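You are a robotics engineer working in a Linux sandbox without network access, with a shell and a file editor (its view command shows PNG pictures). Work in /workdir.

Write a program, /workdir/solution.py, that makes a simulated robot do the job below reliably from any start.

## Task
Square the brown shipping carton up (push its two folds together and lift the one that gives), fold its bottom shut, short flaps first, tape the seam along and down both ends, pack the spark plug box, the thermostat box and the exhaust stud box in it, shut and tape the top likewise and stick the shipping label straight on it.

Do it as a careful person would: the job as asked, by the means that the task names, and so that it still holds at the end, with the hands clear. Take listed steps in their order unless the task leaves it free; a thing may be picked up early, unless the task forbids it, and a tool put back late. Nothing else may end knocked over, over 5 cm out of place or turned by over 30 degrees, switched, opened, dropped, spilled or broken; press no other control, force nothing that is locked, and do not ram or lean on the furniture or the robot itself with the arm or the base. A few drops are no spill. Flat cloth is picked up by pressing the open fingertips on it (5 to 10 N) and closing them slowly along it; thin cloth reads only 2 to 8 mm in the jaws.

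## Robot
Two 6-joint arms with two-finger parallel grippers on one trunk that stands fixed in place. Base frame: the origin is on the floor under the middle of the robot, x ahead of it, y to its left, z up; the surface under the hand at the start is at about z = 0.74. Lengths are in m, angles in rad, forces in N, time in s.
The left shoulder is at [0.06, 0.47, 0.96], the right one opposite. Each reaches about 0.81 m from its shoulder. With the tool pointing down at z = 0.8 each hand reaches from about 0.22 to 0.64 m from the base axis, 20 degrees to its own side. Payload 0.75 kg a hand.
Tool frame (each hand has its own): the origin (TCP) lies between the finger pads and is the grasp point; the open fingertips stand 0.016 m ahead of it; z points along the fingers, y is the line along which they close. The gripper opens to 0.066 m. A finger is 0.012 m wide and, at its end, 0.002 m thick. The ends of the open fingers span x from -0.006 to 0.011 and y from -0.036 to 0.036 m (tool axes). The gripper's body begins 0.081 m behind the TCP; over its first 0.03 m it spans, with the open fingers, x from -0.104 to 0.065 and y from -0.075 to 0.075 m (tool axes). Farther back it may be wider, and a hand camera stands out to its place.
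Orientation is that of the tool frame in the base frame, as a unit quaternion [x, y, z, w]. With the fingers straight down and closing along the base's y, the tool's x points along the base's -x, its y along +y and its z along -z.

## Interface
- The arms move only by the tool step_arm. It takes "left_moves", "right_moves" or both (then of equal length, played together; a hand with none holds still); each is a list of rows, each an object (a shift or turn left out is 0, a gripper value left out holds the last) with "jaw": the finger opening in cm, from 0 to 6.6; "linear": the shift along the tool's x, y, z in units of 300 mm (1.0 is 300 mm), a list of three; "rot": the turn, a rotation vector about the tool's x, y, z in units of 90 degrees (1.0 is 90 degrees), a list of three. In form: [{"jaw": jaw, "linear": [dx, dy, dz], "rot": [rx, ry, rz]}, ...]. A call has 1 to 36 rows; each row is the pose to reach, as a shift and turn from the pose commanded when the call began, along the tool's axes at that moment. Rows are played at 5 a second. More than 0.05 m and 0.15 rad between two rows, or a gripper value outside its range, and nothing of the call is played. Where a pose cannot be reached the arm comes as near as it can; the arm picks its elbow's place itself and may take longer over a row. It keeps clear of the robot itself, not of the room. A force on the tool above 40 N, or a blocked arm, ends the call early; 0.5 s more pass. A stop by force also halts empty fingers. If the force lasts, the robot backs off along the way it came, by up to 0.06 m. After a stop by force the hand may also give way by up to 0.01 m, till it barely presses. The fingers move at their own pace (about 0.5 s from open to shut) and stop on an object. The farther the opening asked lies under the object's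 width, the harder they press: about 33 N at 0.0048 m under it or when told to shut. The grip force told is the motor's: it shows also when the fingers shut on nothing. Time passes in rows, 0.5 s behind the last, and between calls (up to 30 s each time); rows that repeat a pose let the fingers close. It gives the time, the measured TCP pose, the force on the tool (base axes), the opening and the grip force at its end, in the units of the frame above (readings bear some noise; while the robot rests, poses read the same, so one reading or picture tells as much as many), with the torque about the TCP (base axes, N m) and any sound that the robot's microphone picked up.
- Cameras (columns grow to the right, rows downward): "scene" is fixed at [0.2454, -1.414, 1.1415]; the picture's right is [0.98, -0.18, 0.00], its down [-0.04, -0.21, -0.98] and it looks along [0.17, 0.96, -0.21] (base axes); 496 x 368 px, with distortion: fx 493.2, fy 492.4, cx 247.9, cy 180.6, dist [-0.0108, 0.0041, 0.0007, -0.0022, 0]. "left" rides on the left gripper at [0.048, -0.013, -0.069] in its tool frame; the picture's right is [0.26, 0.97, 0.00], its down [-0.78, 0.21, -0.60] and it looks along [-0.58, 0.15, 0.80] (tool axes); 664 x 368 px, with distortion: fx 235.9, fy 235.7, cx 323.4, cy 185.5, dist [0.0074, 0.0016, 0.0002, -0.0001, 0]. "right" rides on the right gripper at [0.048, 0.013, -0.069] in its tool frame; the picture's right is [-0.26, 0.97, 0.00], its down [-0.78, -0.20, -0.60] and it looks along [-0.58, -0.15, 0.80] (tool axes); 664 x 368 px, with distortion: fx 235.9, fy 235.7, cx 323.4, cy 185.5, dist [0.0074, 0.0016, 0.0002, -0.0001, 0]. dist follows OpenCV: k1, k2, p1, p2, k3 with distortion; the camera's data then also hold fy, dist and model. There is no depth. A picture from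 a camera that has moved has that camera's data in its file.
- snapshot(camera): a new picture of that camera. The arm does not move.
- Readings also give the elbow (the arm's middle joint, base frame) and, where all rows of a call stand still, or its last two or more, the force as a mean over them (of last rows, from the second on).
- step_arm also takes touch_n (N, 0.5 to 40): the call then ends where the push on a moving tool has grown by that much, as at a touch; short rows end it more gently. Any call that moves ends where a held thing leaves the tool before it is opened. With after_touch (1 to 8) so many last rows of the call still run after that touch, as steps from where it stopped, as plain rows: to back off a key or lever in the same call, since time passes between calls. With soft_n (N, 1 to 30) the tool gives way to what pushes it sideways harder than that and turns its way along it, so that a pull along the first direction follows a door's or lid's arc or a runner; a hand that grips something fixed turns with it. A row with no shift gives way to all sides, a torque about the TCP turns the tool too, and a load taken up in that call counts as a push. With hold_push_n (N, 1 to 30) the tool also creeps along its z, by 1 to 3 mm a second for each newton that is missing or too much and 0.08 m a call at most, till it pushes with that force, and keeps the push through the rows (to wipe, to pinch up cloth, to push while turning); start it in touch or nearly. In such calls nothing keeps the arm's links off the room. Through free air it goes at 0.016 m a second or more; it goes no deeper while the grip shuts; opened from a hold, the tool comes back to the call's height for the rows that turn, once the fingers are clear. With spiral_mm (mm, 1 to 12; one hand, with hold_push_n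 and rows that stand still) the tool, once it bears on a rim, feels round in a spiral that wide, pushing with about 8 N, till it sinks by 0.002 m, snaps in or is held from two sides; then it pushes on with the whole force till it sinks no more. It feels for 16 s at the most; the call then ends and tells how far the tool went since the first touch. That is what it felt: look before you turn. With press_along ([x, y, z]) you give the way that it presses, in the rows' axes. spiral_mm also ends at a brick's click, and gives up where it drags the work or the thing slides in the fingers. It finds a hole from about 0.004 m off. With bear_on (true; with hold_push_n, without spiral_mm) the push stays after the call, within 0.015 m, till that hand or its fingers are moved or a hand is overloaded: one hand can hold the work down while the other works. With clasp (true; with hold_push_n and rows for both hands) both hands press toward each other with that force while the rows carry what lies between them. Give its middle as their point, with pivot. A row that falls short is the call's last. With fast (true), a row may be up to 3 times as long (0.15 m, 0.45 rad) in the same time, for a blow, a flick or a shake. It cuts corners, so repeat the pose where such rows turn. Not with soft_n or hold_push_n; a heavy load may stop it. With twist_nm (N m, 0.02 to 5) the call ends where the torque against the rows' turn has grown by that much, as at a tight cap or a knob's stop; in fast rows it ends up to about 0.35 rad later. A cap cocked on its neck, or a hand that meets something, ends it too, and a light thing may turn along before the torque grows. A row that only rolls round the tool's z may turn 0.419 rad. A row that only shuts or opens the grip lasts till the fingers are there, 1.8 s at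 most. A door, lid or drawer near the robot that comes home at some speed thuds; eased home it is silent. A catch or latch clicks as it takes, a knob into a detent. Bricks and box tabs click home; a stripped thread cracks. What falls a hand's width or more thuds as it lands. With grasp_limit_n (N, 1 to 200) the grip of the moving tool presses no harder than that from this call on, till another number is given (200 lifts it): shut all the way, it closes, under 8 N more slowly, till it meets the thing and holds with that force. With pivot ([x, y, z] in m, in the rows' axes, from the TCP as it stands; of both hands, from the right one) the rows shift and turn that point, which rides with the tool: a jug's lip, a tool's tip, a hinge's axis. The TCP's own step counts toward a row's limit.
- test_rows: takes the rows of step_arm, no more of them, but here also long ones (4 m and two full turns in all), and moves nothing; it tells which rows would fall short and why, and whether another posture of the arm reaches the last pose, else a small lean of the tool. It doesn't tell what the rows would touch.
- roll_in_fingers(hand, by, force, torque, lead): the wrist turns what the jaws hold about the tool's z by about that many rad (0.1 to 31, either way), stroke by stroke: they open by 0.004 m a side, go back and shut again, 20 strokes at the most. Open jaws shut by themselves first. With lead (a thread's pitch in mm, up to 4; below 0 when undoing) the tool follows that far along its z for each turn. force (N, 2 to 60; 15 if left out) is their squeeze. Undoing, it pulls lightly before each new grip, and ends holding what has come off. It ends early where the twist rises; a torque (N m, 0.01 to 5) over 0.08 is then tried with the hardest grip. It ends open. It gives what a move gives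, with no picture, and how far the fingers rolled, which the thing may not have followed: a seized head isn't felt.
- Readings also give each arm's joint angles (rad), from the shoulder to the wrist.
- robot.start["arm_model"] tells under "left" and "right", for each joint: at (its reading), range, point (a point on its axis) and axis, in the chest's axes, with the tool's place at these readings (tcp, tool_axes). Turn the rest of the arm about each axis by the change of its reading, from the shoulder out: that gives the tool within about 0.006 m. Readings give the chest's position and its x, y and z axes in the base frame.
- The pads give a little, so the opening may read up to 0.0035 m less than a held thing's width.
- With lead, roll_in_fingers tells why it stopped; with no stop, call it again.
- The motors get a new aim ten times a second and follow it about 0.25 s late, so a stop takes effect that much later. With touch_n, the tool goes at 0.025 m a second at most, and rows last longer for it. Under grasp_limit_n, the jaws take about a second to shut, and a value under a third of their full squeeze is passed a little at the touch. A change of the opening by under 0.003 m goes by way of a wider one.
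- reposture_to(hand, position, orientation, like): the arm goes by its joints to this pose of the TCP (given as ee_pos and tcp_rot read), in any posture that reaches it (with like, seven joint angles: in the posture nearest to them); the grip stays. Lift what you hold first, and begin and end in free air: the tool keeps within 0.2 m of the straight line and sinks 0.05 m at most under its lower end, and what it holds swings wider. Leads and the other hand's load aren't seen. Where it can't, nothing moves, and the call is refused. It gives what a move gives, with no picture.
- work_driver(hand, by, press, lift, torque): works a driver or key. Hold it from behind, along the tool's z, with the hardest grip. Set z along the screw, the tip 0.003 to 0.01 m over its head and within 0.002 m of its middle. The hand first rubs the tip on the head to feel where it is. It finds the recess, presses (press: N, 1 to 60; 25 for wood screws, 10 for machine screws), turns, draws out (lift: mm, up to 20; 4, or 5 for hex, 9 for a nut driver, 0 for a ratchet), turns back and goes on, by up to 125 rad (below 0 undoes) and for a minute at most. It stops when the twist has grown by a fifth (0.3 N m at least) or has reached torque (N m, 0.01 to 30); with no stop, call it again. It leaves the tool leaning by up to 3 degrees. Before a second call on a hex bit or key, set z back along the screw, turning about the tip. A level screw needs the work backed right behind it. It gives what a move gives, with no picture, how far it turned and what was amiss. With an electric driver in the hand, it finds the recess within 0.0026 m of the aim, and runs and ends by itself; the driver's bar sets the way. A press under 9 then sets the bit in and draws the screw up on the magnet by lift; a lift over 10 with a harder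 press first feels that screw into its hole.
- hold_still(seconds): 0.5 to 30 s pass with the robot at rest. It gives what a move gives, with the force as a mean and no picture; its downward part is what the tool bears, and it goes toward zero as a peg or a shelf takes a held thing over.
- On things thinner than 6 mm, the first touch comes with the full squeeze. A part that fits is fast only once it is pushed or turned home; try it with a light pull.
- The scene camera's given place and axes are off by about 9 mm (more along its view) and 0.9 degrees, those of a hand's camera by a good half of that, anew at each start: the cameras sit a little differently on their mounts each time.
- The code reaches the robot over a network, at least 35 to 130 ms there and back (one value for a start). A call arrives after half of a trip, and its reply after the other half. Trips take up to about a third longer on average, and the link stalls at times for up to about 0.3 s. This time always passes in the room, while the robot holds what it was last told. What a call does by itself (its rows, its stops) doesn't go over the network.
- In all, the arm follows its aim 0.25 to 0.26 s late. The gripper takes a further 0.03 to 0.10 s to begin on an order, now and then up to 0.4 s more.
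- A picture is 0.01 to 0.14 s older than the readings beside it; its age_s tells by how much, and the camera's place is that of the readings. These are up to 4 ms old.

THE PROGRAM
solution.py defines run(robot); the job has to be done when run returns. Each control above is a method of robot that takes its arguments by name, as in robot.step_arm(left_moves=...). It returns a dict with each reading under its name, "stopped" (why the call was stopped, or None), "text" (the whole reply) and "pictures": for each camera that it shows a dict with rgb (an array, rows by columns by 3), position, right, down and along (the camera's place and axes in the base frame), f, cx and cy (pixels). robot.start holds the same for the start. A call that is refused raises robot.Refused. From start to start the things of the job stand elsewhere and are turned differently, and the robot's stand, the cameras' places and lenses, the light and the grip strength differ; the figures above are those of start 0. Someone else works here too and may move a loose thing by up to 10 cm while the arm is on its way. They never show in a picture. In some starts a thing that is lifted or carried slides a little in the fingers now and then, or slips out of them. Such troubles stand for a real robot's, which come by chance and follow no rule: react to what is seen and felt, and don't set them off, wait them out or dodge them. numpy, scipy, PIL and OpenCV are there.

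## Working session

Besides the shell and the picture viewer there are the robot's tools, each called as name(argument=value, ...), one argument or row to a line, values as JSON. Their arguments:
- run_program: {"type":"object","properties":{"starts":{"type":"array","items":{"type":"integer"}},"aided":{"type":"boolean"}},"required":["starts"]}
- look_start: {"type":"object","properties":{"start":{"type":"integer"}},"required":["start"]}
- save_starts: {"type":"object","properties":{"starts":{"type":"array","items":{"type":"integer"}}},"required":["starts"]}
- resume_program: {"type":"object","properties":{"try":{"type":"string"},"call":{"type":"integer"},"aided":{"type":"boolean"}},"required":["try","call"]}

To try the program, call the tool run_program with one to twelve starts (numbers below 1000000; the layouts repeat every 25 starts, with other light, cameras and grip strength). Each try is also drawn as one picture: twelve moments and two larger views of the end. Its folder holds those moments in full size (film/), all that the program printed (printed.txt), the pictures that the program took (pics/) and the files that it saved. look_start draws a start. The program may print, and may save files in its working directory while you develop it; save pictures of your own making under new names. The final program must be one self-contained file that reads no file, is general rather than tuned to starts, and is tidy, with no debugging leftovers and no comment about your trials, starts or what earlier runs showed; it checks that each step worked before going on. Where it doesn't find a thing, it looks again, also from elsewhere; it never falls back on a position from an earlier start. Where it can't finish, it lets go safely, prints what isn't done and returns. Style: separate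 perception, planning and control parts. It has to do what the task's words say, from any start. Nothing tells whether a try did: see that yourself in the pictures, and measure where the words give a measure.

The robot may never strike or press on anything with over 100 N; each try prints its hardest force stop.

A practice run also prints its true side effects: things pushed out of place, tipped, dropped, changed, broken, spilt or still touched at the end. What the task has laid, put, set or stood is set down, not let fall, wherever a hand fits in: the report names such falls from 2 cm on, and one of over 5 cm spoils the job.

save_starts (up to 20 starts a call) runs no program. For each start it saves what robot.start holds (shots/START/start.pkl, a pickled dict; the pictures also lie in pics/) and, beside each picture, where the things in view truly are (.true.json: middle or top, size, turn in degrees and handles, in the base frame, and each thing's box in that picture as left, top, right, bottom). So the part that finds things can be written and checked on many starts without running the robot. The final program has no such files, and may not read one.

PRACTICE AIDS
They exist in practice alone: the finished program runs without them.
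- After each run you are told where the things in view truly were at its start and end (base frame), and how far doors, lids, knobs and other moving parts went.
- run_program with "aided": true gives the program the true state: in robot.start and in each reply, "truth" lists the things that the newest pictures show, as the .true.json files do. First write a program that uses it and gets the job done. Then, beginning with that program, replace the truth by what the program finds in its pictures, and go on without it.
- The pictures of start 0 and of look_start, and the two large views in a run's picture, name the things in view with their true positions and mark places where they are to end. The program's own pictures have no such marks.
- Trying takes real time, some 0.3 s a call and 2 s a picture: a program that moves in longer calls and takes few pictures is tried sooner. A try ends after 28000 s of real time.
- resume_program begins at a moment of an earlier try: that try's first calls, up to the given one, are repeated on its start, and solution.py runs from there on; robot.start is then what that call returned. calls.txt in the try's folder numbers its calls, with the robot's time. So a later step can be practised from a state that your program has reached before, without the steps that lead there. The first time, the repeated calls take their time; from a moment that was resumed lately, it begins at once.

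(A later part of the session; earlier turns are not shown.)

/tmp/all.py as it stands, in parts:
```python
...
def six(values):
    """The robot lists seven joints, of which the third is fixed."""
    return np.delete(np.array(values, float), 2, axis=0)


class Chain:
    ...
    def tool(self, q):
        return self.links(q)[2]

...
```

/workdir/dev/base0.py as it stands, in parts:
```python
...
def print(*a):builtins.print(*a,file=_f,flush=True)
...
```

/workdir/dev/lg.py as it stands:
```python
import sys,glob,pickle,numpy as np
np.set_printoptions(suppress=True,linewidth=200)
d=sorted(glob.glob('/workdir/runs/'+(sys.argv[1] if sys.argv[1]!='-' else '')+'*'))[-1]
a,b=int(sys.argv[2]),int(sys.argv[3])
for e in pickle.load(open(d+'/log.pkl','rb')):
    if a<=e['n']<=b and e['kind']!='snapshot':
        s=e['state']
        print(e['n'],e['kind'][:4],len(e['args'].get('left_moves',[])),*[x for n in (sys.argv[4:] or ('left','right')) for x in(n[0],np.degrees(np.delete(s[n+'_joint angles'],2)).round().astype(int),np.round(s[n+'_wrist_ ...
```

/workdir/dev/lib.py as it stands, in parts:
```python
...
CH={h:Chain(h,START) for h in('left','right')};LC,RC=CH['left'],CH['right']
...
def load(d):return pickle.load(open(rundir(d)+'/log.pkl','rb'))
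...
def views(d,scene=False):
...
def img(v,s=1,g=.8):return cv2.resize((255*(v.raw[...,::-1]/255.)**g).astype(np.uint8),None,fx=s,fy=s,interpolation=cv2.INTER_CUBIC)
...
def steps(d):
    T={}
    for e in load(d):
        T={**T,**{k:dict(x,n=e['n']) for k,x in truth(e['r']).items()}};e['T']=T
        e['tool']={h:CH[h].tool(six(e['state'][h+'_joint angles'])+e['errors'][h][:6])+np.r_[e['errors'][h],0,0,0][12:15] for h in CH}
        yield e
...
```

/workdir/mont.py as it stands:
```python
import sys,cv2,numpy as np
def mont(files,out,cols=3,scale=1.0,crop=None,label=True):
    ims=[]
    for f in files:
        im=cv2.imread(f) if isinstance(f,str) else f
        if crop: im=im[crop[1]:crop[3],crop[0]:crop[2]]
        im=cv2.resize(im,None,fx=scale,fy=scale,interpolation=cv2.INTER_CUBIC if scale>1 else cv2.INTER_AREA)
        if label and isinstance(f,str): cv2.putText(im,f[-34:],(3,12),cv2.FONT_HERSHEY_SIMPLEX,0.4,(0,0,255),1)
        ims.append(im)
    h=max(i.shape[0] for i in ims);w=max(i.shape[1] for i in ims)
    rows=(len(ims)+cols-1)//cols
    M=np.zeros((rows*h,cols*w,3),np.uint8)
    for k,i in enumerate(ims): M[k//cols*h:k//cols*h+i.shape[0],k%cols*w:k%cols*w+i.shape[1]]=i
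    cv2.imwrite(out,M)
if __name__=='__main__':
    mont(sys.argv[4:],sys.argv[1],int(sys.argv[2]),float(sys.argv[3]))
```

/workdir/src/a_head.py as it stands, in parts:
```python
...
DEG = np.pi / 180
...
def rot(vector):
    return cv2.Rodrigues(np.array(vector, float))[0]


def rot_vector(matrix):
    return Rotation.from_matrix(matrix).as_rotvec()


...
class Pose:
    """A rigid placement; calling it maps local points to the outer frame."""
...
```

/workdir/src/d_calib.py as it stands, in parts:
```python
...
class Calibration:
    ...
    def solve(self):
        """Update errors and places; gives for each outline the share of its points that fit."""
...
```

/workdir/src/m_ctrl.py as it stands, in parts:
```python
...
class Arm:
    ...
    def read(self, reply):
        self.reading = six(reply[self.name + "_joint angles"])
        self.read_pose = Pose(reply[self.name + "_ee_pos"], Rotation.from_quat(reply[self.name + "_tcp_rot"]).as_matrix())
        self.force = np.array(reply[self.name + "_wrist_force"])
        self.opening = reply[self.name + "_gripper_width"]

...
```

```bash
cd /workdir; cat dev/ed.py; grep survey runs/046_start{15,19,12}/out.txt | cut -c1-260; python3 dev/lg.py 046_start19 86 92; python3 dev/lg.py 046_start15 99 114;  python3 dev/lg.py 046_start15 155 160; python3 dev/lg.py 046_start12 130 146 left; for s in 13 16 17 18 20 21 22 23; do grep -h "borne\|clasped" runs/046_start$s/out.txt | cut -c1-150; done
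```

```text
def sub(f,*pairs):
    f='/workdir/'+f;s=open(f).read()
    for a,b in zip(pairs[::2],pairs[1::2]):
        assert a in s,(f,a);s=s.replace(a,b)
    open(f,'w').write(s)
def cut(f,a,b,new):
    f='/workdir/'+f;s=open(f).read();i=s.index(a);j=s.index(b,i+1) if b else len(s);open(f,'w').write(s[:i]+new+s[j:])
runs/046_start15/out.txt:[34 66s] survey flat (368,-216,746 -109) 2,0,0.3 gun 3,0,0.2 feeder -2,4,-2.2 0,1,0.5 0,0,0.6 1,1,-0.6 st (350,-160,740 -84) (360,20,740 -75) (360,-170,740 -63)
runs/046_start19/out.txt:[34 69s] survey flat (360,-207,746 -104) 0,-2,0.0 gun 0,-2,-0.0 feeder -3,1,0.5 -1,-1,0.4 -1,0,0.4 0,-1,-0.6 st (390,-180,740 -90) (375,0,740 -67) (360,-170,740 -63)
runs/046_start12/out.txt:[37 66s] survey flat (378,-215,746 -61) -1,1,0.2 gun 0,4,0.7 feeder -1,3,1.1 -2,2,0.1 0,1,1.8 -1,2,0.1 st (390,-180,740 -90) (375,0,740 -67) (380,-170,740 -63)
87 step 5 l [ 45  55  65  34  52 -83] [-11  12   5] [ 3 -1 -4 -7  3  7] r [ 16  15 140   2  24 -63] [1 0 7] [ 14  -1  -4  14   2 -11]
88 step 1 l [ 45  55  65  34  52 -83] [-11  12   5] [ 3 -1 -4 -7  1  7] r [ 16  15 140   2  24 -63] [2 2 6] [  8   1  -4  14   0 -11]
89 step 1 l [ 45  55  64  34  52 -83] [-11  12   5] [ 3 -1 -6 -7  1  7] r [ 15  15 140   1  24 -62] [0 1 5] [ 1  3 -2  0 -1  0]
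90 step 4 l [ 46  57  62  34  52 -82] [-16  22  10] [-12  -7   0  -5   7  -5] r [ 17  17 139   0  23 -60] [-10  -9   8] [-4 -6  4 -7  1  6]
91 step 9 l [ 46  55  65  35  49 -81] [-14  13   4] [ -15  126 -317 -104  240  -47] r [ 17  18 137   1  26 -61] [10  3  2] [ -11 -127  259   -4 -108  225]
92 step 5 l [ 44  45  69  33  54 -80] [  9 -10  -6] [ -1  -8 -13   1  -5  -6] r [ 17  18 137   1  26 -61] [-3  0  2] [ 0 -1  2  0 -4  0]
100 step 5 l [ 54  37  99  26  27 -51] [-7  9  6] [ 0  2  0 -4  4 -1] r [  9  21 126  39  40 -24] [4 0 6] [-2  1 -3  4  1 -7]
101 step 1 l [ 54  37  98  26  26 -51] [-2  0 -8] [ 0  2 -4  4 -1 -4] r [  9  21 126  40  40 -24] [3 0 5] [-2  2 -1  6  0 -7]
102 step 1 l [ 54  36  99  27  26 -52] [  9 -13  -8] [  0  -5   3  15  -6 -15] r [  9  21 126  40  40 -24] [ 2 -1  5] [-2  2 -1  6  0 -6]
103 step 1 l [ 54  36  98  26  27 -51] [-9 10  4] [-2 -2 -6 -4  4 -1] r [  9  21 126  40  40 -23] [ 1 -2  6] [-1  2 -1  8  0 -2]
104 step 6 l [ 54  38  98  27  25 -52] [-10  16  17] [ -3 -16 -10 -22  15  35] r [  9  24 126  41  38 -26] [-10  -7  23] [ -2 -17   2  -9  11  18]
105 step 5 l [ 55  39  96  24  26 -49] [-6 10  2] [  0 -11 -10 -25   3  26] r [  9  24 126  41  38 -26] [-10  -7  27] [ -4 -17   2  -9  11  18]
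106 step 5 l [ 55  39  96  24  26 -49] [-5  8  2] [  0 -11 -11 -25   3  26] r [ 10  22 126  41  39 -23] [ 0  0 -9] [-5 -4  3 12 -1  1]
107 step 1 l [ 55  39  96  24  26 -49] [-5  8  1] [  0 -11 -11 -25   3  26] r [ 10  22 125  40  39 -23] [-13  -3   5] [ 1 -2 -4 -6  3  6]
108 step 1 l [ 55  39  96  24  26 -49] [-4  7  1] [  1 -11 -13 -25   3  26] r [ 10  22 126  40  39 -23] [5 0 6] [ 1 -2 -1 -4 -1  3]
109 step 6 l [ 55  39  96  25  26 -50] [-3  5  3] [  0 -11 -13 -18   5  12] r [ 12  23 125  40  38 -21] [-11 -10   6] [-13   1   1  -8  -3  -9]
110 step 11 l [ 55  39  96  25  27 -50] [-2  9  8] [ -7 -11 -13 -18  15   7] r [ 14  21 125  38  38 -17] [ -1 -23 -11] [-45   6   3 -31 -13 -12]
111 step 8 l [ 53  37 102  48  20 -75] [5 5 8] [-14 -19   3 -16   9  -9] r [ 13  16 124  38  44 -17] [ -1 -13  -8] [-23  -1  -1 -41  -9  -4]
112 step 15 l [  50   38  110  105   23 -133] [-4 21 24] [-18 -22   8  -6   4 -16] r [ 12   9 123  40  52 -16] [  0 -28  -2] [-53 -18   5 -71 -17 -11]
113 step 9 l [  49   38  110  108   24 -136] [-3  5  1] [ -12  -29   -8 -100  -37   89] r [ 12   7 121  41  54 -15] [5 0 5] [-195  -17   60  -99  -12 -140]
114 step 5 l [  47   25  116   93   25 -121] [  8 -10  -9] [ 11 -10  -6 -14   0  23] r [ 11   7 121  41  54 -15] [4 1 5] [ -5   2   5   2  -4 -10]
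155 step 5 l [ 51  33 105  26  26 -54] [-6  9  5] [  0 -14 -14  13   8 -10] r [ 24  25 119   4  39 -70] [5 1 6] [ 3 -1 -7 14 -1 -9]
156 step 1 l [ 52  33 105  25  25 -52] [ 4 -1  4] [  2  -4 -14  -1   1  11] r [ 24  25 119   4  39 -69] [3 0 4] [ 4 -1 -5  5 -3  7]
157 step 1 l [ 52  34 106  26  25 -54] [ 2 -3  5] [  2   0   0  13  -5 -17] r [ 24  25 119   3  39 -70] [4 3 3] [ 4 -1  3  3  0 -2]
158 step 1 l [ 52  34 106  24  26 -52] [-4  4  3] [  2   0   4 -13   6  16] r [ 24  25 119   3  39 -70] [-11  -3   5] [-3  3 -2  3  9 -5]
159 step 4 l [ 52  35 103  23  26 -50] [-12  22  15] [-12 -11   0 -15  13  20] r [ 25  27 118   3  39 -68] [-11 -12   9] [-14  -3  -1  -7  11   4]
160 step 6 l [ 52  36 101  22  27 -48] [ 3 -5  0] [-58 -72 129  36 -36 -64] r [ 25  26 119   3  38 -69] [-11 -10   5] [ 76  26 -72  -9  50  68]
130 hold 0 l [63 17 83  2 54  6] [ 2 -2 -7] [ 0 -5 -4 -1  6 -4]
131 step 15 l [ 86  43  82 -85  51  44] [ 0 -4  5] [-3  0  2 -2  1 -1]
133 step 7 l [ 81  49  70 -82  47  36] [-4 20  5] [-1  7 -9  8  2 -7]
134 step 1 l [ 81  49  70 -83  47  36] [  3 -23  -7] [-2  4 -7  2 -5 -5]
135 step 7 l [ 81  47  70 -81  47  34] [0 4 2] [  4   7   6 -25  -1  30]
136 step 5 l [ 85  38  77 -80  50  33] [  4 -23  -6] [  3   5   1 -18   1  19]
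137 step 5 l [ 85  38  77 -80  50  33] [  3 -21  -6] [  3   4   2 -18   1  19]
138 step 5 l [ 87  43  82 -85  51  45] [ 0 -5  5] [ 4  7 -6 -5  1 10]
140 step 7 l [ 82  49  71 -83  47  37] [-5 22  5] [ 8  2  0 -3  5 14]
141 step 1 l [ 82  49  70 -83  47  37] [-4 20  5] [ 3  4 -5 -1  0  9]
142 step 1 l [ 81  49  70 -83  47  36] [  2 -20  -7] [-4  4 -5 -1 -9 -9]
143 step 1 l [ 81  49  70 -83  47  37] [  5 -24  -8] [-1  4 -2  1  0  0]
144 step 7 l [ 81  46  70 -81  47  32] [ 0 -3 -7] [ -1  -4   9 -16   2 -10]
145 step 20 l [ 44  26  71  18  56 -25] [ 2 -2  4] [ -3 -15  28  16 -19 -15]
146 step 5 l [ 44  27  73  18  54 -25] [ 2 -3  7] [ -3 -11  26  13 -12 -14]
[74 126s] clasped -0.001 (449,-177,747 -58) t90 sk2 fl 0,0,0,0 l lag 0,-1,-4 F -13,22,10 r lag -3,5,-1 F 16,0,2
[75 130s] borne (397,-182,747 -90) t90 sk2 fl 0,0,0,0 l lag 1,1,-4 F -15,18,10 r lag -4,7,-1 F 16,-8,1
[135 237s] clasped -0.0074 (340,7,866 -59) t0 sk65 fl 0,0,-2,0 l lag 4,-1,1 F -12,18,8 r lag -5,6,0 F -8,-12,5
[136 239s] borne (371,-3,866 -68) t0 sk65 fl 0,0,-2,0 l lag 2,-2,4 F -16,13,5 r lag -6,6,2 F 16,0,-8
[83 158s] clasped 0.0016 (386,-213,746 -95) t90 sk2 fl 0,0,0,0 l lag -2,0,-3 F 17,-21,-7 r lag 0,6,-2 F 7,-5,12
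[84 160s] borne (381,-185,746 -93) t90 sk2 fl 0,0,0,0 l lag -1,0,-3 F 12,-15,-7 r lag -3,10,-2 F -5,-19,20
[84 146s] clasped -0.0019 (512,-120,747 -85) t90 sk2 fl 0,0,0,0 l lag -4,-2,-3 F -21,19,11 r lag 0,5,1 F -17,-8,7
[85 150s] borne (392,-176,747 -90) t90 sk2 fl 0,0,0,0 l lag -7,-5,-4 F 15,-12,-4 r lag -3,2,0 F 12,3,-8
[146 260s] clasped -0.0112 (337,4,866 -55) t0 sk60 fl 0,0,-3,0 l lag 3,0,-1 F -13,17,7 r lag -11,6,-3 F -7,-15,5
[147 262s] borne (372,-2,868 -64) t1 sk60 fl 0,0,-3,0 l lag 2,-2,3 F -15,11,4 r lag -8,5,-3 F 12,1,-7
[157 278s] clasped -0.0051 (373,-2,866 -62) t0 sk58 fl 0,0,-3,0 l lag 1,-3,-1 F -12,16,6 r lag -4,5,-1 F -11,-12,6
[158 280s] borne (363,-1,868 -70) t1 sk55 fl 0,0,-3,0 l lag -1,-1,1 F -14,10,3 r lag -7,2,-4 F 15,1,-6
[76 131s] clasped -0.001 (396,-169,747 -81) t90 sk2 fl 0,0,0,0 l lag -5,-4,-4 F -12,21,12 r lag -2,4,-1 F -7,-8,4
[77 133s] borne (390,-180,747 -89) t90 sk2 fl 0,0,0,0 l lag -4,-2,-4 F -4,11,9 r lag -6,4,-2 F 12,-5,-3
[137 240s] clasped -0.0052 (337,29,866 -57) t0 sk63 fl 0,0,-2,0 l lag 1,-3,2 F -10,15,7 r lag -4,5,0 F -10,-12,4
[138 242s] borne (365,18,867 -71) t0 sk63 fl 0,0,-2,0 l lag -1,-3,4 F -14,9,3 r lag -2,3,5 F 15,4,-8
[103 178s] clasped -0.001 (390,-200,746 -90) t90 sk2 fl 0,0,0,0 l lag -6,-3,-5 F -12,19,8 r lag -2,6,-2 F -12,-11,12
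[104 180s] borne (375,-180,747 -90) t90 sk2 fl 0,0,0,0 l lag -5,0,-4 F 11,-10,-5 r lag -4,6,-3 F 14,-3,-4
[165 293s] clasped -0.0096 (342,1,866 -51) t0 sk60 fl 0,0,-2,0 l lag 3,-1,-2 F -9,14,7 r lag -6,6,0 F -9,-13,5
[166 296s] borne (372,-1,868 -65) t1 sk60 fl 0,0,-1,0 l lag 2,-3,1 F -13,10,4 r lag -4,4,0 F 14,2,-8
[176 312s] clasped -0.0042 (372,-1,866 -63) t0 sk58 fl 0,0,-1,0 l lag -1,-4,0 F -6,12,7 r lag -6,5,-1 F -11,-12,4
[177 314s] borne (361,1,867 -73) t0 sk58 fl 0,0,-1,0 l lag 0,-4,3 F -12,9,2 r lag -5,4,2 F 14,2,-7
[102 185s] clasped -0.0023 (389,-207,747 -68) t90 sk2 fl 0,0,0,0 l lag 1,-2,-4 F -12,26,13 r lag -2,6,-1 F 12,-4,-2
[103 188s] borne (350,-160,747 -84) t90 sk2 fl 0,0,0,0 l lag -1,0,-3 F 7,-8,-5 r lag -4,9,0 F 11,-8,-2
[110 202s] clasped -0.001 (415,-182,746 -93) t90 sk2 fl 0,0,0,0 l lag -5,-5,-4 F -14,19,10 r lag 0,1,0 F -12,-6,7
[111 204s] borne (393,-177,747 -89) t90 sk2 fl 0,0,0,0 l lag -9,-2,-4 F 15,-12,-5 r lag -3,3,0 F 14,-1,-5
```

```bash
cd /workdir; cat > /tmp/a.py <<'E'
exec(open('/workdir/dev/lib.py').read())
V=views('046_start19',True)
print([(v.n,v.chain.name) for v in V[-8:]])
ims=[img(v) for v in V[-5:]]
V=views('046_start15',True)
ims+=[img(v) for v in V[-3:]]
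ims=[cv2.resize(i,(664,368)) for i in ims]
cv2.imwrite('/workdir/v/a.png',np.vstack([np.hstack(ims[i:i+2]) for i in range(0,8,2)]))
for e in steps('046_start19'):
    if e['n'] in (90,91): print(e['r']['text'][:900]); print([ (np.round(r['linear'],4)*300) for r in e['args']['right_moves']])
E
OMP_NUM_THREADS=1 python3 /tmp/a.py
```

```text
[(114, 'right'), (124, 'left'), (125, 'right'), (127, 'left'), (128, 'right'), (135, 'scene'), (136, 'left'), (137, 'right')]
time_s: 162.8
left_ee_pos: [0.4094, -0.0163, 0.7553]
left_tcp_rot: [0.784, 0.566, -0.209, 0.149]
left_wrist_force: [-15.6, 22.2, 10.3]
left_torque: [-0.15, -0.07, -0.01]
left_gripper_width: 0.0659
left_grasp_force: 0.3
left_joint angles: [0.799, 0.997, 0.0, 1.077, 0.593, 0.908, -1.426]
left_elbow: [0.2579, 0.266, 1.0731]
right_ee_pos: [0.3172, -0.389, 0.7558]
right_tcp_rot: [-0.62, 0.785, -0.002, 0.008]
right_wrist_force: [-10.5, -8.7, 8.1]
right_torque: [0.05, -0.26, -0.11]
right_gripper_width: 0.0659
right_grasp_force: 0.0
right_joint angles: [0.302, 0.295, 0.0, 2.426, 0.007, 0.405, -1.04]
right_elbow: [0.198, -0.427, 1.2301]
left joints allow a turn about the tool's z of: [1.571, -4.363]
right joints allow a turn about the tool's z of: [4.014, -1.92]
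chest position: [-0.0001, 0.0004, 0.9601]
chest axes: [[1.0, 0.0, 0.0002], [0.0, 1.0, -0.0001], [-0.0002, 0.0001, 1.0]]
[array([-6.48, -4.77,  5.91]), array([-10.89,  -4.05,   5.88]), array([-15.51,  -4.08,   5.85]), array([-17.13,  -4.11,   5.85])]
time_s: 164.0
left_ee_pos: [0.409, -0.0165, 0.765]
left_tcp_rot: [0.775, 0.575, -0.204, 0.164]
left_wrist_force: [-13.6, 12.9, 4.5]
left_torque: [-0.25, -0.25, 0.24]
left_gripper_width: 0.0659
left_grasp_force: 0.1
left_joint angles: [0.805, 0.953, 0.0, 1.134, 0.604, 0.857, -1.419]
left_elbow: [0.2531, 0.2689, 1.0849]
right_ee_pos: [0.3235, -0.3882, 0.7566]
right_tcp_rot: [-0.625, 0.781, 0.004, -0.003]
right_wrist_force: [10.2, 2.9, 1.7]
right_torque: [-0.13, -0.02, 0.17]
right_gripper_width: 0.0659
right_grasp_force: 0.1
right_joint angles: [0.297, 0.312, 0.0, 2.386, 0.01, 0.454, -1.063]
right_elbow: [0.202, -0.4259, 1.2269]
left joints allow a turn about the tool's z of: [1.571, -4.363]
right joints allow a turn about the tool's z of: [4.014, -1.92]
chest position: [0.0001, 0.0004, 0.9601]
chest axes: [[1.0, 0.0001, 0.0001], [-0.0001, 1.0, -0.0001], [-0.0001, 0.0001, 1.0]]
stops so far
[array([-1.83, -5.31,  0.06]), array([ -6.06, -15.54,   0.21]), array([-11.37, -25.17,   0.33]), array([-16.89, -34.65,   0.45]), array([-23.1 , -43.77,   0.6 ]), array([-29.94, -52.5 ,   0.69]), array([-35.46, -60.27,   0.81]), array([-38.37, -64.56,   0.87]), array([-39.39, -66.06,   0.87])]
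```

View /workdir/v/a.png

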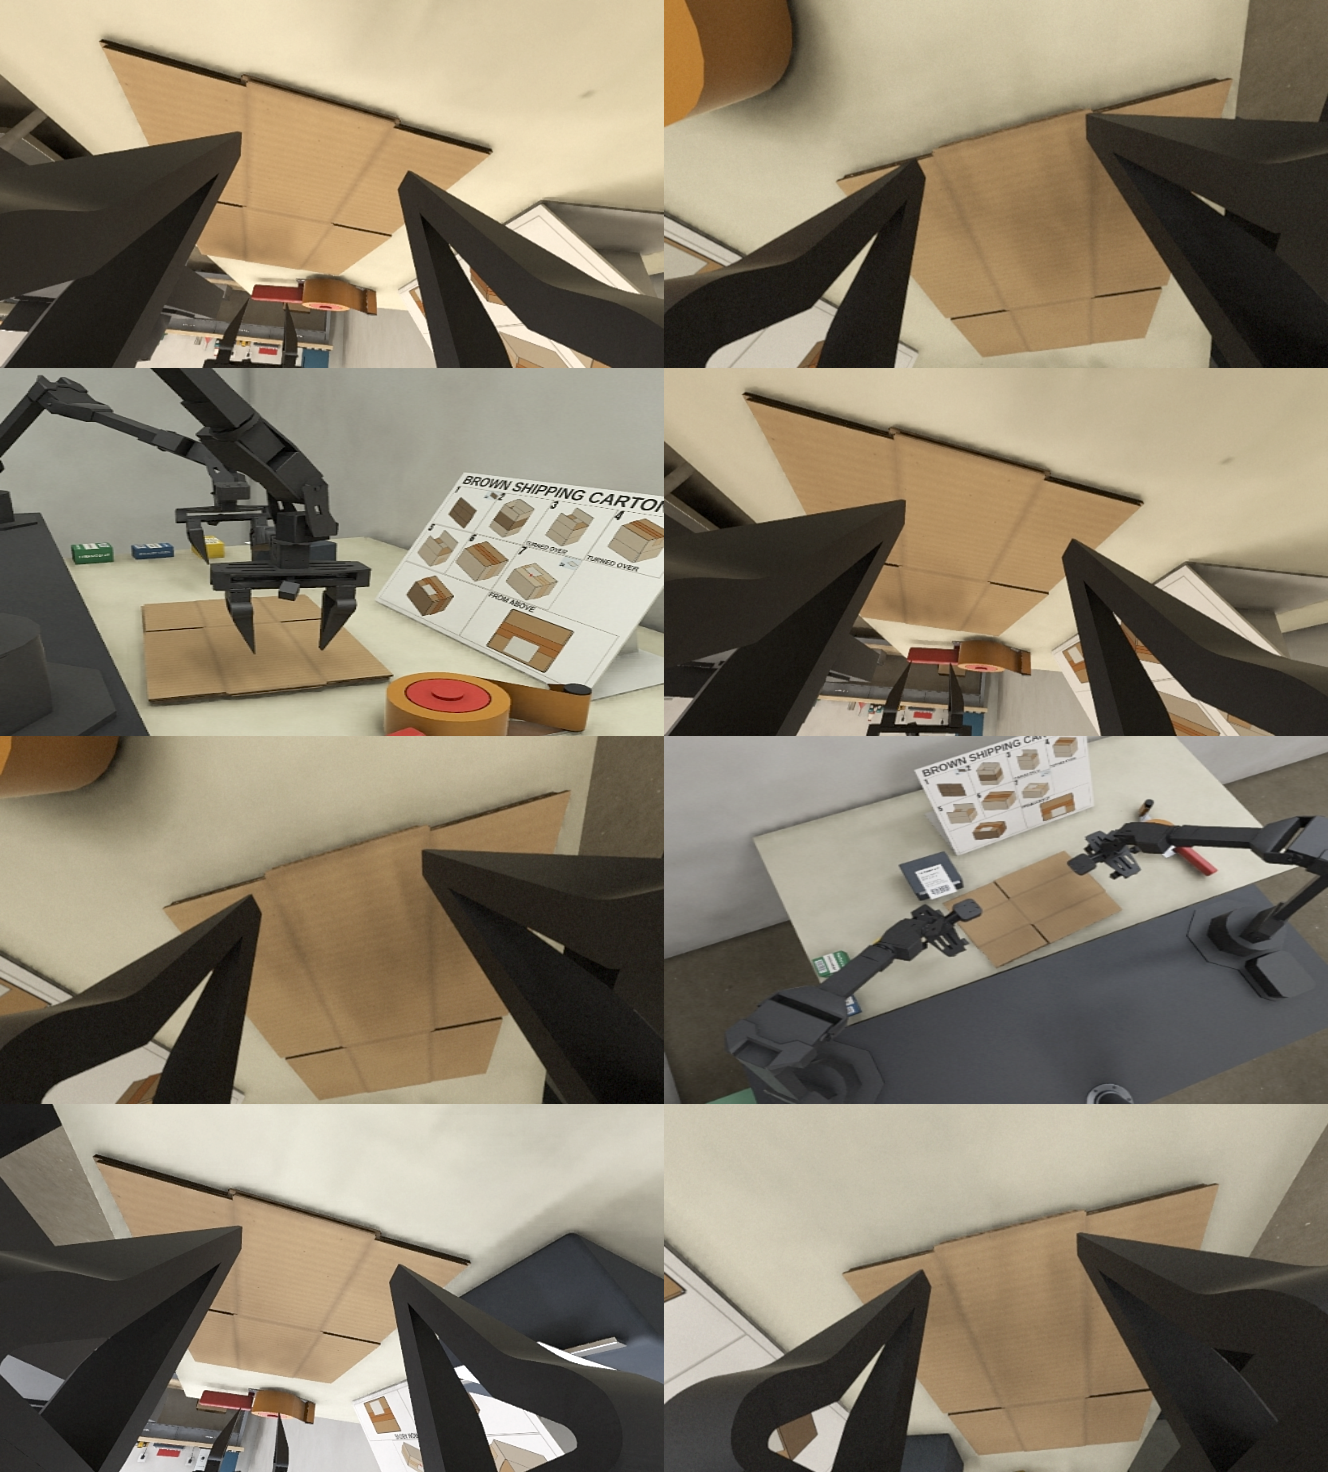

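```bash
cd /workdir; cat dev/kp2.py; cat > dev/tq.py <<'E'
exec(open('/workdir/dev/lib.py').read())
def jac(ch,q):
    P=ch.tool(q);J=[]
    for j in range(6):
        Q=ch.tool(q+1e-5*np.eye(6)[j]);J.append(np.r_[Q.p-P.p,rot_vector(Q.R@P.R.T)]/1e-5)
    return np.array(J).T
def series(d,h):
    ch=CH[h];sent=None;L=load(d);prev=None
    for e in L:
        s=e['state'];q=six(s[h+'_joint angles']);P=Pose(s[h+'_ee_pos'],Rotation.from_quat(s[h+'_tcp_rot']).as_matrix())
        if sent is None:
            st=pickle.load(open('/workdir/shots/%d/start.pkl'%(int(d.split('start')[1])),'rb'));sent=Pose(st[h+'_ee_pos'],Rotation.from_quat(st[h+'_tcp_rot']).as_matrix())
        if e['kind']=='step_arm':
            r=e['args'][h+'_moves'][-1];sent=sent@Pose(np.array(r['linear'])*.3,rot(np.array(r['rot'])*90*DEG))
            if e['r']['stopped']:sent=P
        elif e['kind']=='reposture_to' and e['args']['hand']==h:sent=Pose(e['args']['position'],Rotation.from_quat(e['args']['orientation']).as_matrix())
        else:continue
        c=ch.solve(sent,np.sign(q[4]))
        if c is None:continue
        yield e['n'],q,c,e['aim'][h]-e['errors'][h][:6],-jac(ch,q).T@np.r_[s[h+'_wrist_force'],s[h+'_torque']]
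if __name__=='__main__':
    for n,q,c,g,t in series(sys.argv[1],sys.argv[2]):
        if int(sys.argv[3])<=n<=int(sys.argv[4]):print(n,(q/DEG).round().astype(int),'cmd-q',((c-q)*1e3).round().astype(int),'lead',((c-g)*1e3).round().astype(int),'tau',t.round(2))
E
export OMP_NUM_THREADS=1; python3 dev/tq.py 046_start15 left 60 160
```

```text
exec(open('/workdir/dev/lib.py').read())
def jac(ch,q):
    P=ch.tool(q);J=np.zeros((6,6))
    for j in range(6):
        Q=ch.tool(q+np.eye(6)[j]*1e-5);J[:3,j]=(Q.p-P.p)/1e-5;J[3:,j]=rot_vector(Q.R@P.R.T)/1e-5
    return J
X=[]
for d in sorted(glob.glob('/workdir/runs/0[0-3]*')):
    try:L=load(os.path.basename(d))
    except Exception:continue
    if not L or L[0]['n']!=1:continue
    st=pickle.load(open('/workdir/shots/%d/start.pkl'%int(d.split('start')[1]),'rb'))
    C={h:Pose(st[h+'_ee_pos'],Rotation.from_quat(st[h+'_tcp_rot']).as_matrix()) for h in CH}
    for e in L:
        if e['kind']=='reposture_to' or e['r'].get('stopped'):break
        if e['kind']!='step_arm':continue
        for h in CH:
            m=e['args'].get(h+'_moves')
            if m:C[h]=C[h]@Pose(np.array(m[-1].get('linear',[0,0,0]))*.3,rot(np.array(m[-1].get('rot',[0,0,0]))*np.pi/2))
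            q=six(e['state'][h+'_joint angles']);qc=CH[h].solve(C[h],np.sign(q[4]))
            if qc is None:continue
            X.append((d,h,qc-q,jac(CH[h],q).T@np.r_[e['state'][h+'_wrist_force'],e['state'][h+'_torque']],q))
import collections
G=collections.defaultdict(list)
for x in X:G[x[:2]].append(x[2:])
for k,v in G.items():
    if len(v)<15:continue
    D,T,Q=map(np.array,zip(*v));print(k[0][-12:],k[1],len(v),' '.join('%.0f(%.2f)'%(np.polyfit(D[:,j],T[:,j],1)[0],np.std(T[:,j]-np.polyval(np.polyfit(D[:,j],T[:,j],1),D[:,j]))) for j in range(6)),'| tau',np.abs(T).max(0).round(1))
60 [56 24 83 -1 68  3] cmd-q [-2 10 -4  2  0 -5] lead [  3   6  -1 -12   8  16] tau [ 0.49 -1.5  -5.39  0.   -3.14 -0.07]
62 [54 44 68  0 69 12] cmd-q [-1  5  1 -3 -6  6] lead [ 1  8 -3 -5  5  4] tau [-0.29 -1.79 -5.37  0.02 -3.47  0.06]
64 [54 48 70  0 61 12] cmd-q [ -3  10  11  -1 -10   5] lead [-1  7  8 -3 -7  6] tau [-0.21  3.1   2.48 -0.14  0.52 -0.03]
65 [54 48 70  0 61 12] cmd-q [ -1  10  11  -1 -10   1] lead [-1  7  8 -3 -7  6] tau [0.23 3.73 2.8  0.16 0.51 0.02]
66 [54 45 69  0 68 12] cmd-q [ -1 -39  -6   1   1   6] lead [ -2 -12   1  -1  -6   5] tau [-0.23 -4.47 -2.18 -0.03  0.39  0.02]
67 [ 22  -5 149   0  37  21] cmd-q [ -8 -16   9 -15  -3  16] lead [ -4   4   8 -12 -13  11] tau [-0.44 -0.22  3.25 -0.07  1.78  0.11]
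68 [ 21  -6 149   0  37  21] cmd-q [ -2 -14   5 -18   8  22] lead [ -7 -12   9 -14  -3  15] tau [-0.27 -0.35  3.13 -0.02  2.48  0.08]
69 [ 21  -4 149   0  35  21] cmd-q [  2  12   6 -23  -3  22] lead [ -3  13   6 -18   1  21] tau [ 0.21  1.09  1.62  0.    0.11 -0.06]
70 [ 21   7 151   0  21  21] cmd-q [  2  12   5 -33  -4  34] lead [  0  15   4 -28  -3  28] tau [0.63 2.43 1.95 0.33 0.06 0.01]
71 [ 21   7 151   0  21  21] cmd-q [  2  14   7 -33  -4  32] lead [  0  15   4 -28  -3  28] tau [-0.12 -0.41 -1.19 -0.04 -0.32 -0.01]
72 [ 22  -7 149   0  37  22] cmd-q [ -3 -12  -9 -14   8   7] lead [  2 -14  -4 -21   4  21] tau [-0.03 -2.25 -2.36 -0.16  0.09 -0.08]
73 [68 34 70 -3 49  4] cmd-q [  0  12 -10   7  -3  -8] lead [  1   6   2 -12   6  15] tau [ 0.68 -0.64 -4.53  0.02 -3.25 -0.05]
76 [  9 -21 111   1  84  -3] cmd-q [  5 -11   0 -15  12  10] lead [  8 -29  11  -8   5  10] tau [-0.21  0.37  3.96 -0.26  2.68 -0.04]
78 [  9 -21 111   1  84  -3] cmd-q [  7 -10  -1 -15  12  10] lead [  8 -29  11  -8   5  10] tau [ 0.07  0.07  3.34 -0.12  2.39 -0.04]
79 [  9 -21 111   1  84  -3] cmd-q [  7 -10  -3 -15  12  10] lead [  8 -29  11  -8   5  10] tau [-0.19  0.02  3.03 -0.26  2.22 -0.04]
80 [  9 -21 111   1  84  -3] cmd-q [  7 -10  -3 -15  12  10] lead [  8 -29  11  -8   5  10] tau [-0.18 -0.13  2.86 -0.25  2.2  -0.02]
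81 [  9 -21 111   1  84  -3] cmd-q [  7 -10  -3 -15  10  10] lead [  8 -29  11  -8   5  10] tau [-0.18 -0.02  2.62 -0.19  1.98  0.02]
82 [  9 -21 111   1  84  -3] cmd-q [  7  -8  -5 -13  10  10] lead [  8 -29  11  -8   5  10] tau [-0.32 -0.23  1.98 -0.34  1.65 -0.01]
83 [  9 -21 111   1  84  -3] cmd-q [  7  -8  -5 -13  10  10] lead [  8 -29  11  -8   5  10] tau [-0.08 -0.3   1.96 -0.14  1.66 -0.02]
84 [71 31 76 -2 46  4] cmd-q [  1   6  -4   9 -11  -5] lead [ 1  9 -4 -6  0  9] tau [ 0.52 -0.22 -3.9   0.04 -2.98 -0.  ]
87 [ 59  36  85  14  42 -36] cmd-q [ -5   8  12  10  -8 -13] lead [ 1 10  4  1 -4 -1] tau [-0.36  2.45  2.23 -0.17  0.52  0.07]
90 [ 59  43  85  17  34 -40] cmd-q [-1  7 -2  6 -9 -4] lead [ 0 10 -8  6 -5 -6] tau [-0.59  0.02 -3.74  0.18 -2.62  0.04]
91 [ 59  45  82  15  35 -39] cmd-q [ 6 17 -6 13 -6  1] lead [-1  7 -4  4  0 -2] tau [ 1.03  1.39 -5.12  0.44 -3.48  0.05]
92 [ 55  40  93  19  30 -45] cmd-q [ -2 -24   8  13 -11  -8] lead [ -2 -31   5   7  -8  -5] tau [ 0.28  0.36  3.92 -0.14  1.91  0.11]
93 [ 54  38  98  22  27 -48] cmd-q [ -4 -24  10   5  -6  -8] lead [ -2 -29   5   7  -9  -6] tau [ 0.21 -0.8   3.95 -0.29  2.07 -0.03]
94 [ 54  31  98  18  34 -44] cmd-q [ -3 -27   2   9 -10  -7] lead [ -1 -30  -3   4  -1  -2] tau [ 0.34 -4.45 -3.05  0.24 -0.44 -0.1 ]
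95 [68 33 64 -1 64  3] cmd-q [  0  11 -15   3   6   3] lead [-1  2  4  3 -3  1] tau [ 0.64 -1.59 -4.84  0.1  -3.29 -0.01]
98 [ 55  30  98  21  32 -46] cmd-q [ -6 -27  10   9 -10 -14] lead [ -1 -30   7   7  -6  -5] tau [ 0.22 -0.69  4.02 -0.19  2.18  0.07]
100 [ 54  37  99  26  27 -51] cmd-q [ -2   9  -4  13 -11  -9] lead [ -2  12  -4  10  -7 -10] tau [-1.08  0.58 -3.16  0.21 -2.18  0.12]
101 [ 54  37  98  26  26 -51] cmd-q [ -2 -30   1   8 -10  -6] lead [ -2 -28  -3  13 -11 -10] tau [-0.85 -4.01 -2.6   0.17 -0.67  0.04]
102 [ 54  36  99  27  26 -52] cmd-q [ -2 -25   4  -8  -4  11] lead [ -2 -30   7   7 -10  -4] tau [ 0.09 -1.47  3.62 -0.22  1.91  0.05]
103 [ 54  36  98  26  27 -51] cmd-q [ 0 11 -6 -2  0 10] lead [ -2  10 -12  -6   4   9] tau [-0.86  0.02 -3.75  0.07 -1.92 -0.08]
104 [ 54  38  98  27  25 -52] cmd-q [  1  26  -2  23 -20 -34] lead [ -2  10 -13   1  -5   1] tau [ 0.33  4.27 -3.34  0.35 -2.56 -0.08]
105 [ 55  39  96  24  26 -49] cmd-q [ -1   2  -2  20   1 -17] lead [ -1  -9 -12  -5   4   8] tau [ 0.43 -1.12 -3.83  0.35 -1.53 -0.02]
106 [ 55  39  96  24  26 -49] cmd-q [ -1   2  -1  20   1 -17] lead [ -1  -9 -12  -5   4   8] tau [ 0.22 -0.69 -2.91  0.17 -1.19 -0.07]
107 [ 55  39  96  24  26 -49] cmd-q [ -1   2  -1  20   1 -17] lead [ -1  -9 -12  -5   4   8] tau [ 0.17 -1.02 -3.02  0.17 -1.2  -0.1 ]
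108 [ 55  39  96  24  26 -49] cmd-q [ -2   2   1  20   1 -17] lead [ -1  -9 -12  -5   4   8] tau [ 0.1  -0.57 -2.38  0.12 -0.95 -0.06]
109 [ 55  39  96  25  26 -50] cmd-q [-1  2  1 13 -1 -3] lead [ -1  -9 -12  -5   4   8] tau [-0.18  0.68 -1.3   0.26 -0.73  0.16]
110 [ 55  39  96  25  27 -50] cmd-q [  6   2   1  13 -11   2] lead [ -1  -9 -12  -5   4   8] tau [ 1.51  2.43 -1.11  0.33 -0.87  0.04]
111 [ 53  37 102  48  20 -75] cmd-q [ 11  -5   1  26 -12   1] lead [ -4 -24   4  10  -3  -8] tau [ 2.73  3.16  0.98  0.45 -0.06  0.3 ]
112 [  50   38  110  105   23 -133] cmd-q [13 33 -6 21  9  2] lead [ -4  11   2  14  12 -13] tau [ 3.52  7.74 -1.45  0.61 -0.29  0.29]
113 [  49   38  110  108   24 -136] cmd-q [-2  0  2 -1  1  0] lead [ -14  -30   -6 -100  -36   90] tau [ 0.21 -0.28 -1.7   0.28 -0.01  0.06]
114 [  47   25  116   93   25 -121] cmd-q [ -8 -20   5   6  12  -9] lead [  3 -31  -1  -9  12  13] tau [ 0.67 -2.74  2.04 -0.41  1.35 -0.04]
115 [  47   25  116   93   25 -121] cmd-q [ -7 -18   4   6  10  -9] lead [  3 -31  -1  -9  12  13] tau [ 0.62 -2.64  1.53 -0.37  1.22 -0.07]
116 [69 34 62 -1 65  3] cmd-q [-1  5 -4  4 -2  0] lead [  5  -1 -18  -9  12  13] tau [ 0.21 -1.81 -5.44 -0.09 -3.74 -0.02]
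119 [ 53  28 103  22  30 -47] cmd-q [ -5 -25  11  11 -10 -12] lead [  3 -35  -1   1  -1   4] tau [ 0.3  -1.17  3.71 -0.35  2.04 -0.06]
121 [ 53  34 104  28  24 -52] cmd-q [ -5  12  -6  19  -5 -25] lead [ 1  1 -5  5 -5 -3] tau [-0.78  0.6  -2.91  0.21 -1.94  0.09]
122 [ 53  34 103  28  24 -54] cmd-q [ -6  10  -4  14  -2 -14] lead [  0  10  -5  16  -5 -20] tau [-0.37  0.91 -1.96  0.18 -1.46  0.08]
123 [ 53  34 103  28  24 -54] cmd-q [-4  8 -3  3 -2  1] lead [-5 10 -5  6  5 -5] tau [-1.03 -0.34 -3.37  0.12 -1.6  -0.01]
124 [ 53  34 103  28  24 -54] cmd-q [-4  8 -1  3 -2 -4] lead [-5 10 -5  6  5 -5] tau [-0.85 -0.43 -3.04  0.02 -1.51 -0.08]
125 [ 53  36 103  32  22 -57] cmd-q [  1  25  -7  -2 -13 -12] lead [ -4   9 -12  13  -7 -12] tau [-0.19  5.13 -2.68  0.2  -2.2  -0.11]
126 [ 54  36 100  27  24 -52] cmd-q [ -2 -19  -1  19  -6 -21] lead [  3 -31 -12   3  -1   0] tau [ 0.41 -3.72 -3.39  0.33 -0.76 -0.02]
127 [ 54  36 100  28  24 -52] cmd-q [ -2 -17  -1   9  -1 -12] lead [  3 -31 -12   3  -1   0] tau [ 0.2  -1.16  1.29  0.02  0.62  0.08]
128 [ 54  36 100  28  24 -52] cmd-q [ -2 -17  -1   9  -1 -12] lead [  3 -31 -12   3  -1   0] tau [ 0.42 -1.24  1.08  0.04  0.59  0.05]
129 [ 54  36 100  28  24 -52] cmd-q [ -2 -17  -1   9  -1 -12] lead [  3 -31 -12   3  -1   0] tau [ 0.78 -0.99  1.4   0.09  0.77  0.06]
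130 [ 54  36 100  28  23 -52] cmd-q [ -2 -17  -1   9   1 -12] lead [  3 -31 -12   3  -1   0] tau [ 0.51 -1.69  0.65  0.13  0.49  0.08]
131 [ 54  36 100  28  23 -52] cmd-q [ -2 -15  -1   9   1 -12] lead [  3 -31 -12   3  -1   0] tau [ 0.52 -0.69  1.22  0.05  0.68  0.07]
132 [ 54  36 100  28  23 -52] cmd-q [ -4 -15  -1   9   1 -12] lead [  3 -31 -12   3  -1   0] tau [ 0.35 -1.15  0.69  0.1   0.48  0.07]
133 [ 52  35 106  55  18 -80] cmd-q [ -8 -14   9  18  -5 -23] lead [ -4 -30   4  13  -7 -12] tau [-0.35  0.66  3.04 -0.28  0.42  0.07]
134 [  49   36  113  112   23 -138] cmd-q [ -8  25  11   3   5 -14] lead [ -4   9   4  13  -1 -12] tau [-0.39  5.71  3.32 -0.37 -1.13  0.03]
135 [  48   37  114  119   27 -147] cmd-q [-10  23  14   0   6 -14] lead [ -4   9   4  13  -1 -12] tau [-0.69  6.21  3.49 -0.39 -1.53  0.01]
136 [  48   37  115  124   30 -151] cmd-q [ -9  25  11 -11   5  -6] lead [ -4   9   4  13  -1 -12] tau [ 0.45  5.53  4.19 -0.74 -1.18 -0.07]
137 [  48   38  116  124   30 -151] cmd-q [ -7  23   9 -13   3  -4] lead [ -4   9   4  13  -1 -12] tau [-0.46  5.21  3.54 -0.46 -1.35  0.01]
138 [  39   21  131  109   32 -144] cmd-q [ -5 -20   7  -1   3   5] lead [ -4 -23   4   3  -1   0] tau [ 0.32 -2.34  1.48 -0.36  1.07  0.02]
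139 [  39   21  131  109   32 -144] cmd-q [ -5 -18   7  -1   3   5] lead [ -4 -23   4   3  -1   0] tau [ 0.84 -1.93  1.51 -0.39  1.11  0.03]
140 [  39   21  131  109   32 -144] cmd-q [ -5 -18   5  -1   3   5] lead [ -4 -23   4   3  -1   0] tau [ 0.72 -2.14  1.32 -0.37  1.11 -0.01]
141 [  39   21  131  109   32 -144] cmd-q [ -5 -17   5  -1   2   5] lead [ -4 -23   4   3  -1   0] tau [ 0.72 -2.15  0.71 -0.25  1.07 -0.01]
142 [  39   21  131  109   32 -144] cmd-q [ -3 -17   3  -1   2   5] lead [ -4 -23   4   3  -1   0] tau [ 0.29 -2.37  0.24 -0.08  0.98  0.03]
143 [  39   21  131  109   32 -144] cmd-q [ -3 -15   3  -1   2   5] lead [ -4 -23   4   3  -1   0] tau [ 0.86 -2.44  0.22 -0.18  1.18 -0.03]
144 [68  6 98 -2 47  5] cmd-q [ -4 -19 -14   6   3  -7] lead [  3 -29 -12   3  -1   0] tau [ 0.59 -2.47 -0.84  0.09  0.04 -0.04]
147 [68 -1 91 -2 58  5] cmd-q [-11 -17 -16  17  10 -15] lead [ -4 -42 -25  20   2 -21] tau [ 0.05 -3.44 -2.92  0.04 -0.46  0.04]
148 [68 -1 91 -2 58  5] cmd-q [-11 -16 -14  17   8 -15] lead [ -4 -42 -25  20   2 -21] tau [-0.5  -2.54 -1.83 -0.14 -0.06  0.  ]
149 [67 29 68  0 62  2] cmd-q [-3  7 -5  7  0 -6] lead [ -6  -8 -34  18   9 -18] tau [ 0.01 -1.87 -5.4   0.   -3.46 -0.02]
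152 [ 51  24 104  20  34 -47] cmd-q [ -5 -24   7   6  -7  -5] lead [ -4 -44 -12  26   0 -20] tau [-0.   -0.45  4.15 -0.25  2.17  0.07]
155 [ 51  33 105  26  26 -54] cmd-q [ 1  9 -3  4 -8 -3] lead [  2  -5 -17  17  -1 -13] tau [-0.13  0.1  -3.4   0.34 -2.03  0.08]
156 [ 52  33 105  25  25 -52] cmd-q [ -1  11   9   6  -7 -11] lead [ 2  6 -5  5 -7  0] tau [ 1.04  2.23  2.12 -0.08  0.67 -0.04]
157 [ 52  34 106  26  25 -54] cmd-q [-4 10  7 -6 -2  6] lead [ -2  10   7   6  -7 -11] tau [-0.25  2.6   2.25 -0.16  0.37  0.07]
158 [ 52  34 106  24  26 -52] cmd-q [ -6  10   3   9  -1 -15] lead [-4 10  7 -4  4  1] tau [-0.3   0.68 -1.12 -0.05 -0.5  -0.08]
159 [ 52  35 103  23  26 -50] cmd-q [ 12  20  -6  10  -9 -18] lead [ 0 10 -6 -5  4  2] tau [ 1.92  2.48 -5.95  0.64 -2.88 -0.27]
160 [ 52  36 101  22  27 -48] cmd-q [ 0 -1  0 -2  1  4] lead [-59 -73 129  34 -35 -60] tau [-0.21  1.41  2.59 -0.06  1.37  0.08]
```

```bash
cd /workdir; for d in runs/04[456]*; do echo $d $(grep -h survey $d/out.txt | sed 's/.* st //'); grep -h -B5 -A2 "pinched" $d/out.txt | grep "carton (\|pinched\|stood" | cut -c1-130;  done; for s in 16 21 22 23; do grep -A30 "DONE stand" runs/046_start$s/out.txt | grep "carton (" | cut -c1-120; done
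```

```text
runs/044_start10
runs/045_start22
runs/046_start12 (390,-180,740 -90) (375,0,740 -67) (380,-170,740 -63)
[144 273s] pinched left 0.0113 (345,-108,844 -87) t80 sk35 fl 0,0,-15,0 l lag -1,-1,-1 F 0,-3,-7 r lag 1,0,-4 F 7,2,3
[146 279s] stood (370,-4,912 -48) t6 sk68 fl 0,0,-4,0 l lag 3,-2,2 F 2,-3,7 r lag 1,0,-4 F 6,0,2
[151 286s] carton (377,-15,866 -44) t0 sk71 fl 0,0,-3,0 err -12,-4,-9.7 sk 4 fl 1,2,-3,3
runs/046_start13 (390,-180,740 -90) (360,0,740 -75) (380,-170,740 -63)
[119 210s] pinched left 0.0113 (354,-109,848 -85) t76 sk33 fl 0,0,-12,0 l lag -2,0,-6 F 0,-1,-7 r lag 0,3,1 F 7,0,3
[121 217s] stood (355,-2,912 -56) t6 sk66 fl 0,0,-2,0 l lag -1,-2,2 F 3,-3,6 r lag 0,3,1 F 6,0,1
[126 223s] carton (337,15,866 -63) t0 sk67 fl 0,0,-2,0 err -7,-6,-3.4 sk 6 fl -3,1,-3,3
runs/046_start14 (390,-160,740 -90) (375,0,740 -67) (380,-170,740 -63)
runs/046_start15 (350,-160,740 -84) (360,20,740 -75) (360,-170,740 -63)
runs/046_start16 (370,-180,740 -90) (360,20,740 -75) (380,-170,740 -63)
[130 246s] pinched left 0.0113 (340,-98,843 -86) t78 sk35 fl 0,0,-14,0 l lag -2,0,-1 F 0,0,-7 r lag 2,0,-4 F 8,1,4
[132 253s] stood (349,22,909 -56) t6 sk66 fl 0,0,-4,0 l lag 3,0,3 F 2,-4,6 r lag 2,0,-3 F 7,0,4
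[137 259s] carton (342,24,866 -60) t0 sk67 fl 0,0,-4,0 err -10,-5,-6.8 sk 7 fl 0,1,-2,3
runs/046_start17 (390,-180,740 -90) (360,0,740 -75) (380,-170,740 -63)
[129 232s] pinched left 0.0117 (342,-97,840 -80) t78 sk35 fl 0,0,-14,0 l lag -2,-1,-2 F -2,1,-7 r lag 2,0,-3 F 8,2,5
[131 238s] stood (348,4,910 -55) t6 sk66 fl 0,0,-4,0 l lag 0,-1,2 F 2,-2,5 r lag 2,1,-3 F 6,2,2
[136 244s] carton (334,8,866 -59) t0 sk67 fl 0,0,-3,0 err -12,-3,-6.4 sk 5 fl -1,-1,-4,1
runs/046_start18 (390,-180,740 -90) (360,20,740 -75) (380,-170,740 -63)
[122 213s] pinched left 0.0115 (347,-103,845 -83) t75 sk30 fl 0,0,-12,0 l lag -2,1,-4 F 1,-4,-6 r lag 0,3,0 F 7,0,3
[124 220s] stood (350,20,911 -56) t6 sk63 fl 0,0,-3,0 l lag 1,-1,3 F 1,-2,6 r lag 0,3,0 F 5,0,1
[129 226s] carton (336,30,866 -58) t0 sk66 fl 0,0,-2,0 err -4,1,-2.0 sk 2 fl 1,1,-1,1
runs/046_start19 (390,-180,740 -90) (375,0,740 -67) (360,-170,740 -63)
runs/046_start20 (370,-180,740 -90) (360,0,740 -75) (360,-155,740 -59)
[150 267s] pinched left 0.0118 (330,-101,846 -82) t76 sk32 fl 0,0,-12,0 l lag -3,-1,-4 F 0,-10,-8 r lag 2,1,-1 F 7,1,4
[152 273s] stood (348,3,911 -56) t8 sk64 fl 0,0,-2,0 l lag 2,-2,2 F 2,-2,4 r lag 3,1,-1 F 6,1,2
[157 280s] carton (341,0,866 -54) t0 sk66 fl 0,0,-2,0 err -12,0,-6.5 sk 4 fl 0,0,-4,3
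runs/046_start21 (350,-160,740 -84) (360,20,740 -75) (380,-170,740 -63)
[146 279s] pinched left 0.0046 (315,-122,827 -95) t81 sk62 fl 0,0,-10,0 l lag -3,-1,1 F 1,-6,-8 r lag 0,2,-1 F 5,1,2
[148 286s] stood (359,23,893 -75) t12 sk70 fl 0,0,-3,0 l lag 2,-1,3 F 2,-2,6 r lag 0,2,-2 F 4,0,0
[153 293s] carton (364,13,866 -79) t0 sk70 fl 0,0,-3,0 err 3,-3,0.2 sk 0 fl 1,-1,1,0
runs/046_start22 (390,-180,740 -90) (375,0,740 -67) (380,-170,740 -63)
[144 270s] carton (394,-152,816 -89) t90 sk74 fl 0,0,0,0 err 2,0,0.3 sk 0 fl 0,0,-1,2
[151 284s] pinched left 0.0034 (392,-151,820 -90) t85 sk69 fl 0,0,-14,0 l lag -1,2,-2 F 2,-17,-6 r lag 0,2,0 F -7,0,-4
[153 290s] stood (377,1,870 -66) t1 sk71 fl 0,0,-1,0 l lag -1,-1,-3 F 0,0,4 r lag 0,2,0 F -5,0,-2
[158 297s] carton (378,0,866 -67) t0 sk71 fl 0,0,-1,0 err 2,-2,0.4 sk 0 fl 0,2,0,2
runs/046_start23 (350,-160,740 -90) (360,0,740 -75) (380,-170,740 -63)
[91 174s] carton (354,-149,815 -86) t90 sk71 fl 0,0,0,0 err 4,0,0.1 sk 0 fl -1,0,1,-1
[99 186s] pinched left 0.0035 (349,-148,820 -87) t84 sk68 fl 0,0,-14,0 l lag 1,2,-5 F 1,1,-6 r lag 0,6,0 F -6,0,-3
[101 196s] stood (360,2,869 -75) t2 sk69 fl 0,0,-1,0 l lag 0,0,-5 F 2,-2,5 r lag -1,6,0 F -4,0,-1
[106 201s] carton (361,3,866 -74) t0 sk69 fl 0,0,-1,0 err 4,-2,0.2 sk 0 fl 0,2,2,-1
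[153 291s] carton (343,22,866 -68) t0 sk87 fl -2,86,-4,86 err 2,-2,0.6 sk 2 fl 1,4,1,4
[166 314s] carton (343,22,866 -67) t0 sk89 fl 46,88,45,88 err 2,-1,0.0 sk 1 fl -5,2,-12,2
[170 324s] carton (365,13,866 -82) t0 sk88 fl -2,86,-3,86 err 3,-3,0.1 sk 2 fl -1,4,1,4
[184 347s] carton (366,14,866 -82) t0 sk89 fl 45,87,42,87 err 2,-1,-0.2 sk 0 fl -3,3,-1,3
[175 328s] carton (379,-2,866 -69) t0 sk88 fl -2,85,-2,86 err 1,-1,-0.1 sk 1 fl -1,5,1,4
[189 350s] carton (381,-1,866 -69) t0 sk89 fl 45,87,43,87 err 2,0,0.1 sk 0 fl -3,3,1,3
[122 228s] carton (363,2,866 -78) t0 sk87 fl -1,91,-2,85 err 4,-3,0.9 sk 2 fl 1,-1,2,5
[135 247s] carton (366,2,866 -77) t0 sk89 fl 44,87,44,87 err 3,-1,0.4 sk 0 fl -3,3,-1,3grep: runs/044_start10/out.txt: No such file or directory
grep: runs/044_start10/out.txt: No such file or directory
grep: runs/045_start22/out.txt: No such file or directory
grep: runs/045_start22/out.txt: No such file or directory
```

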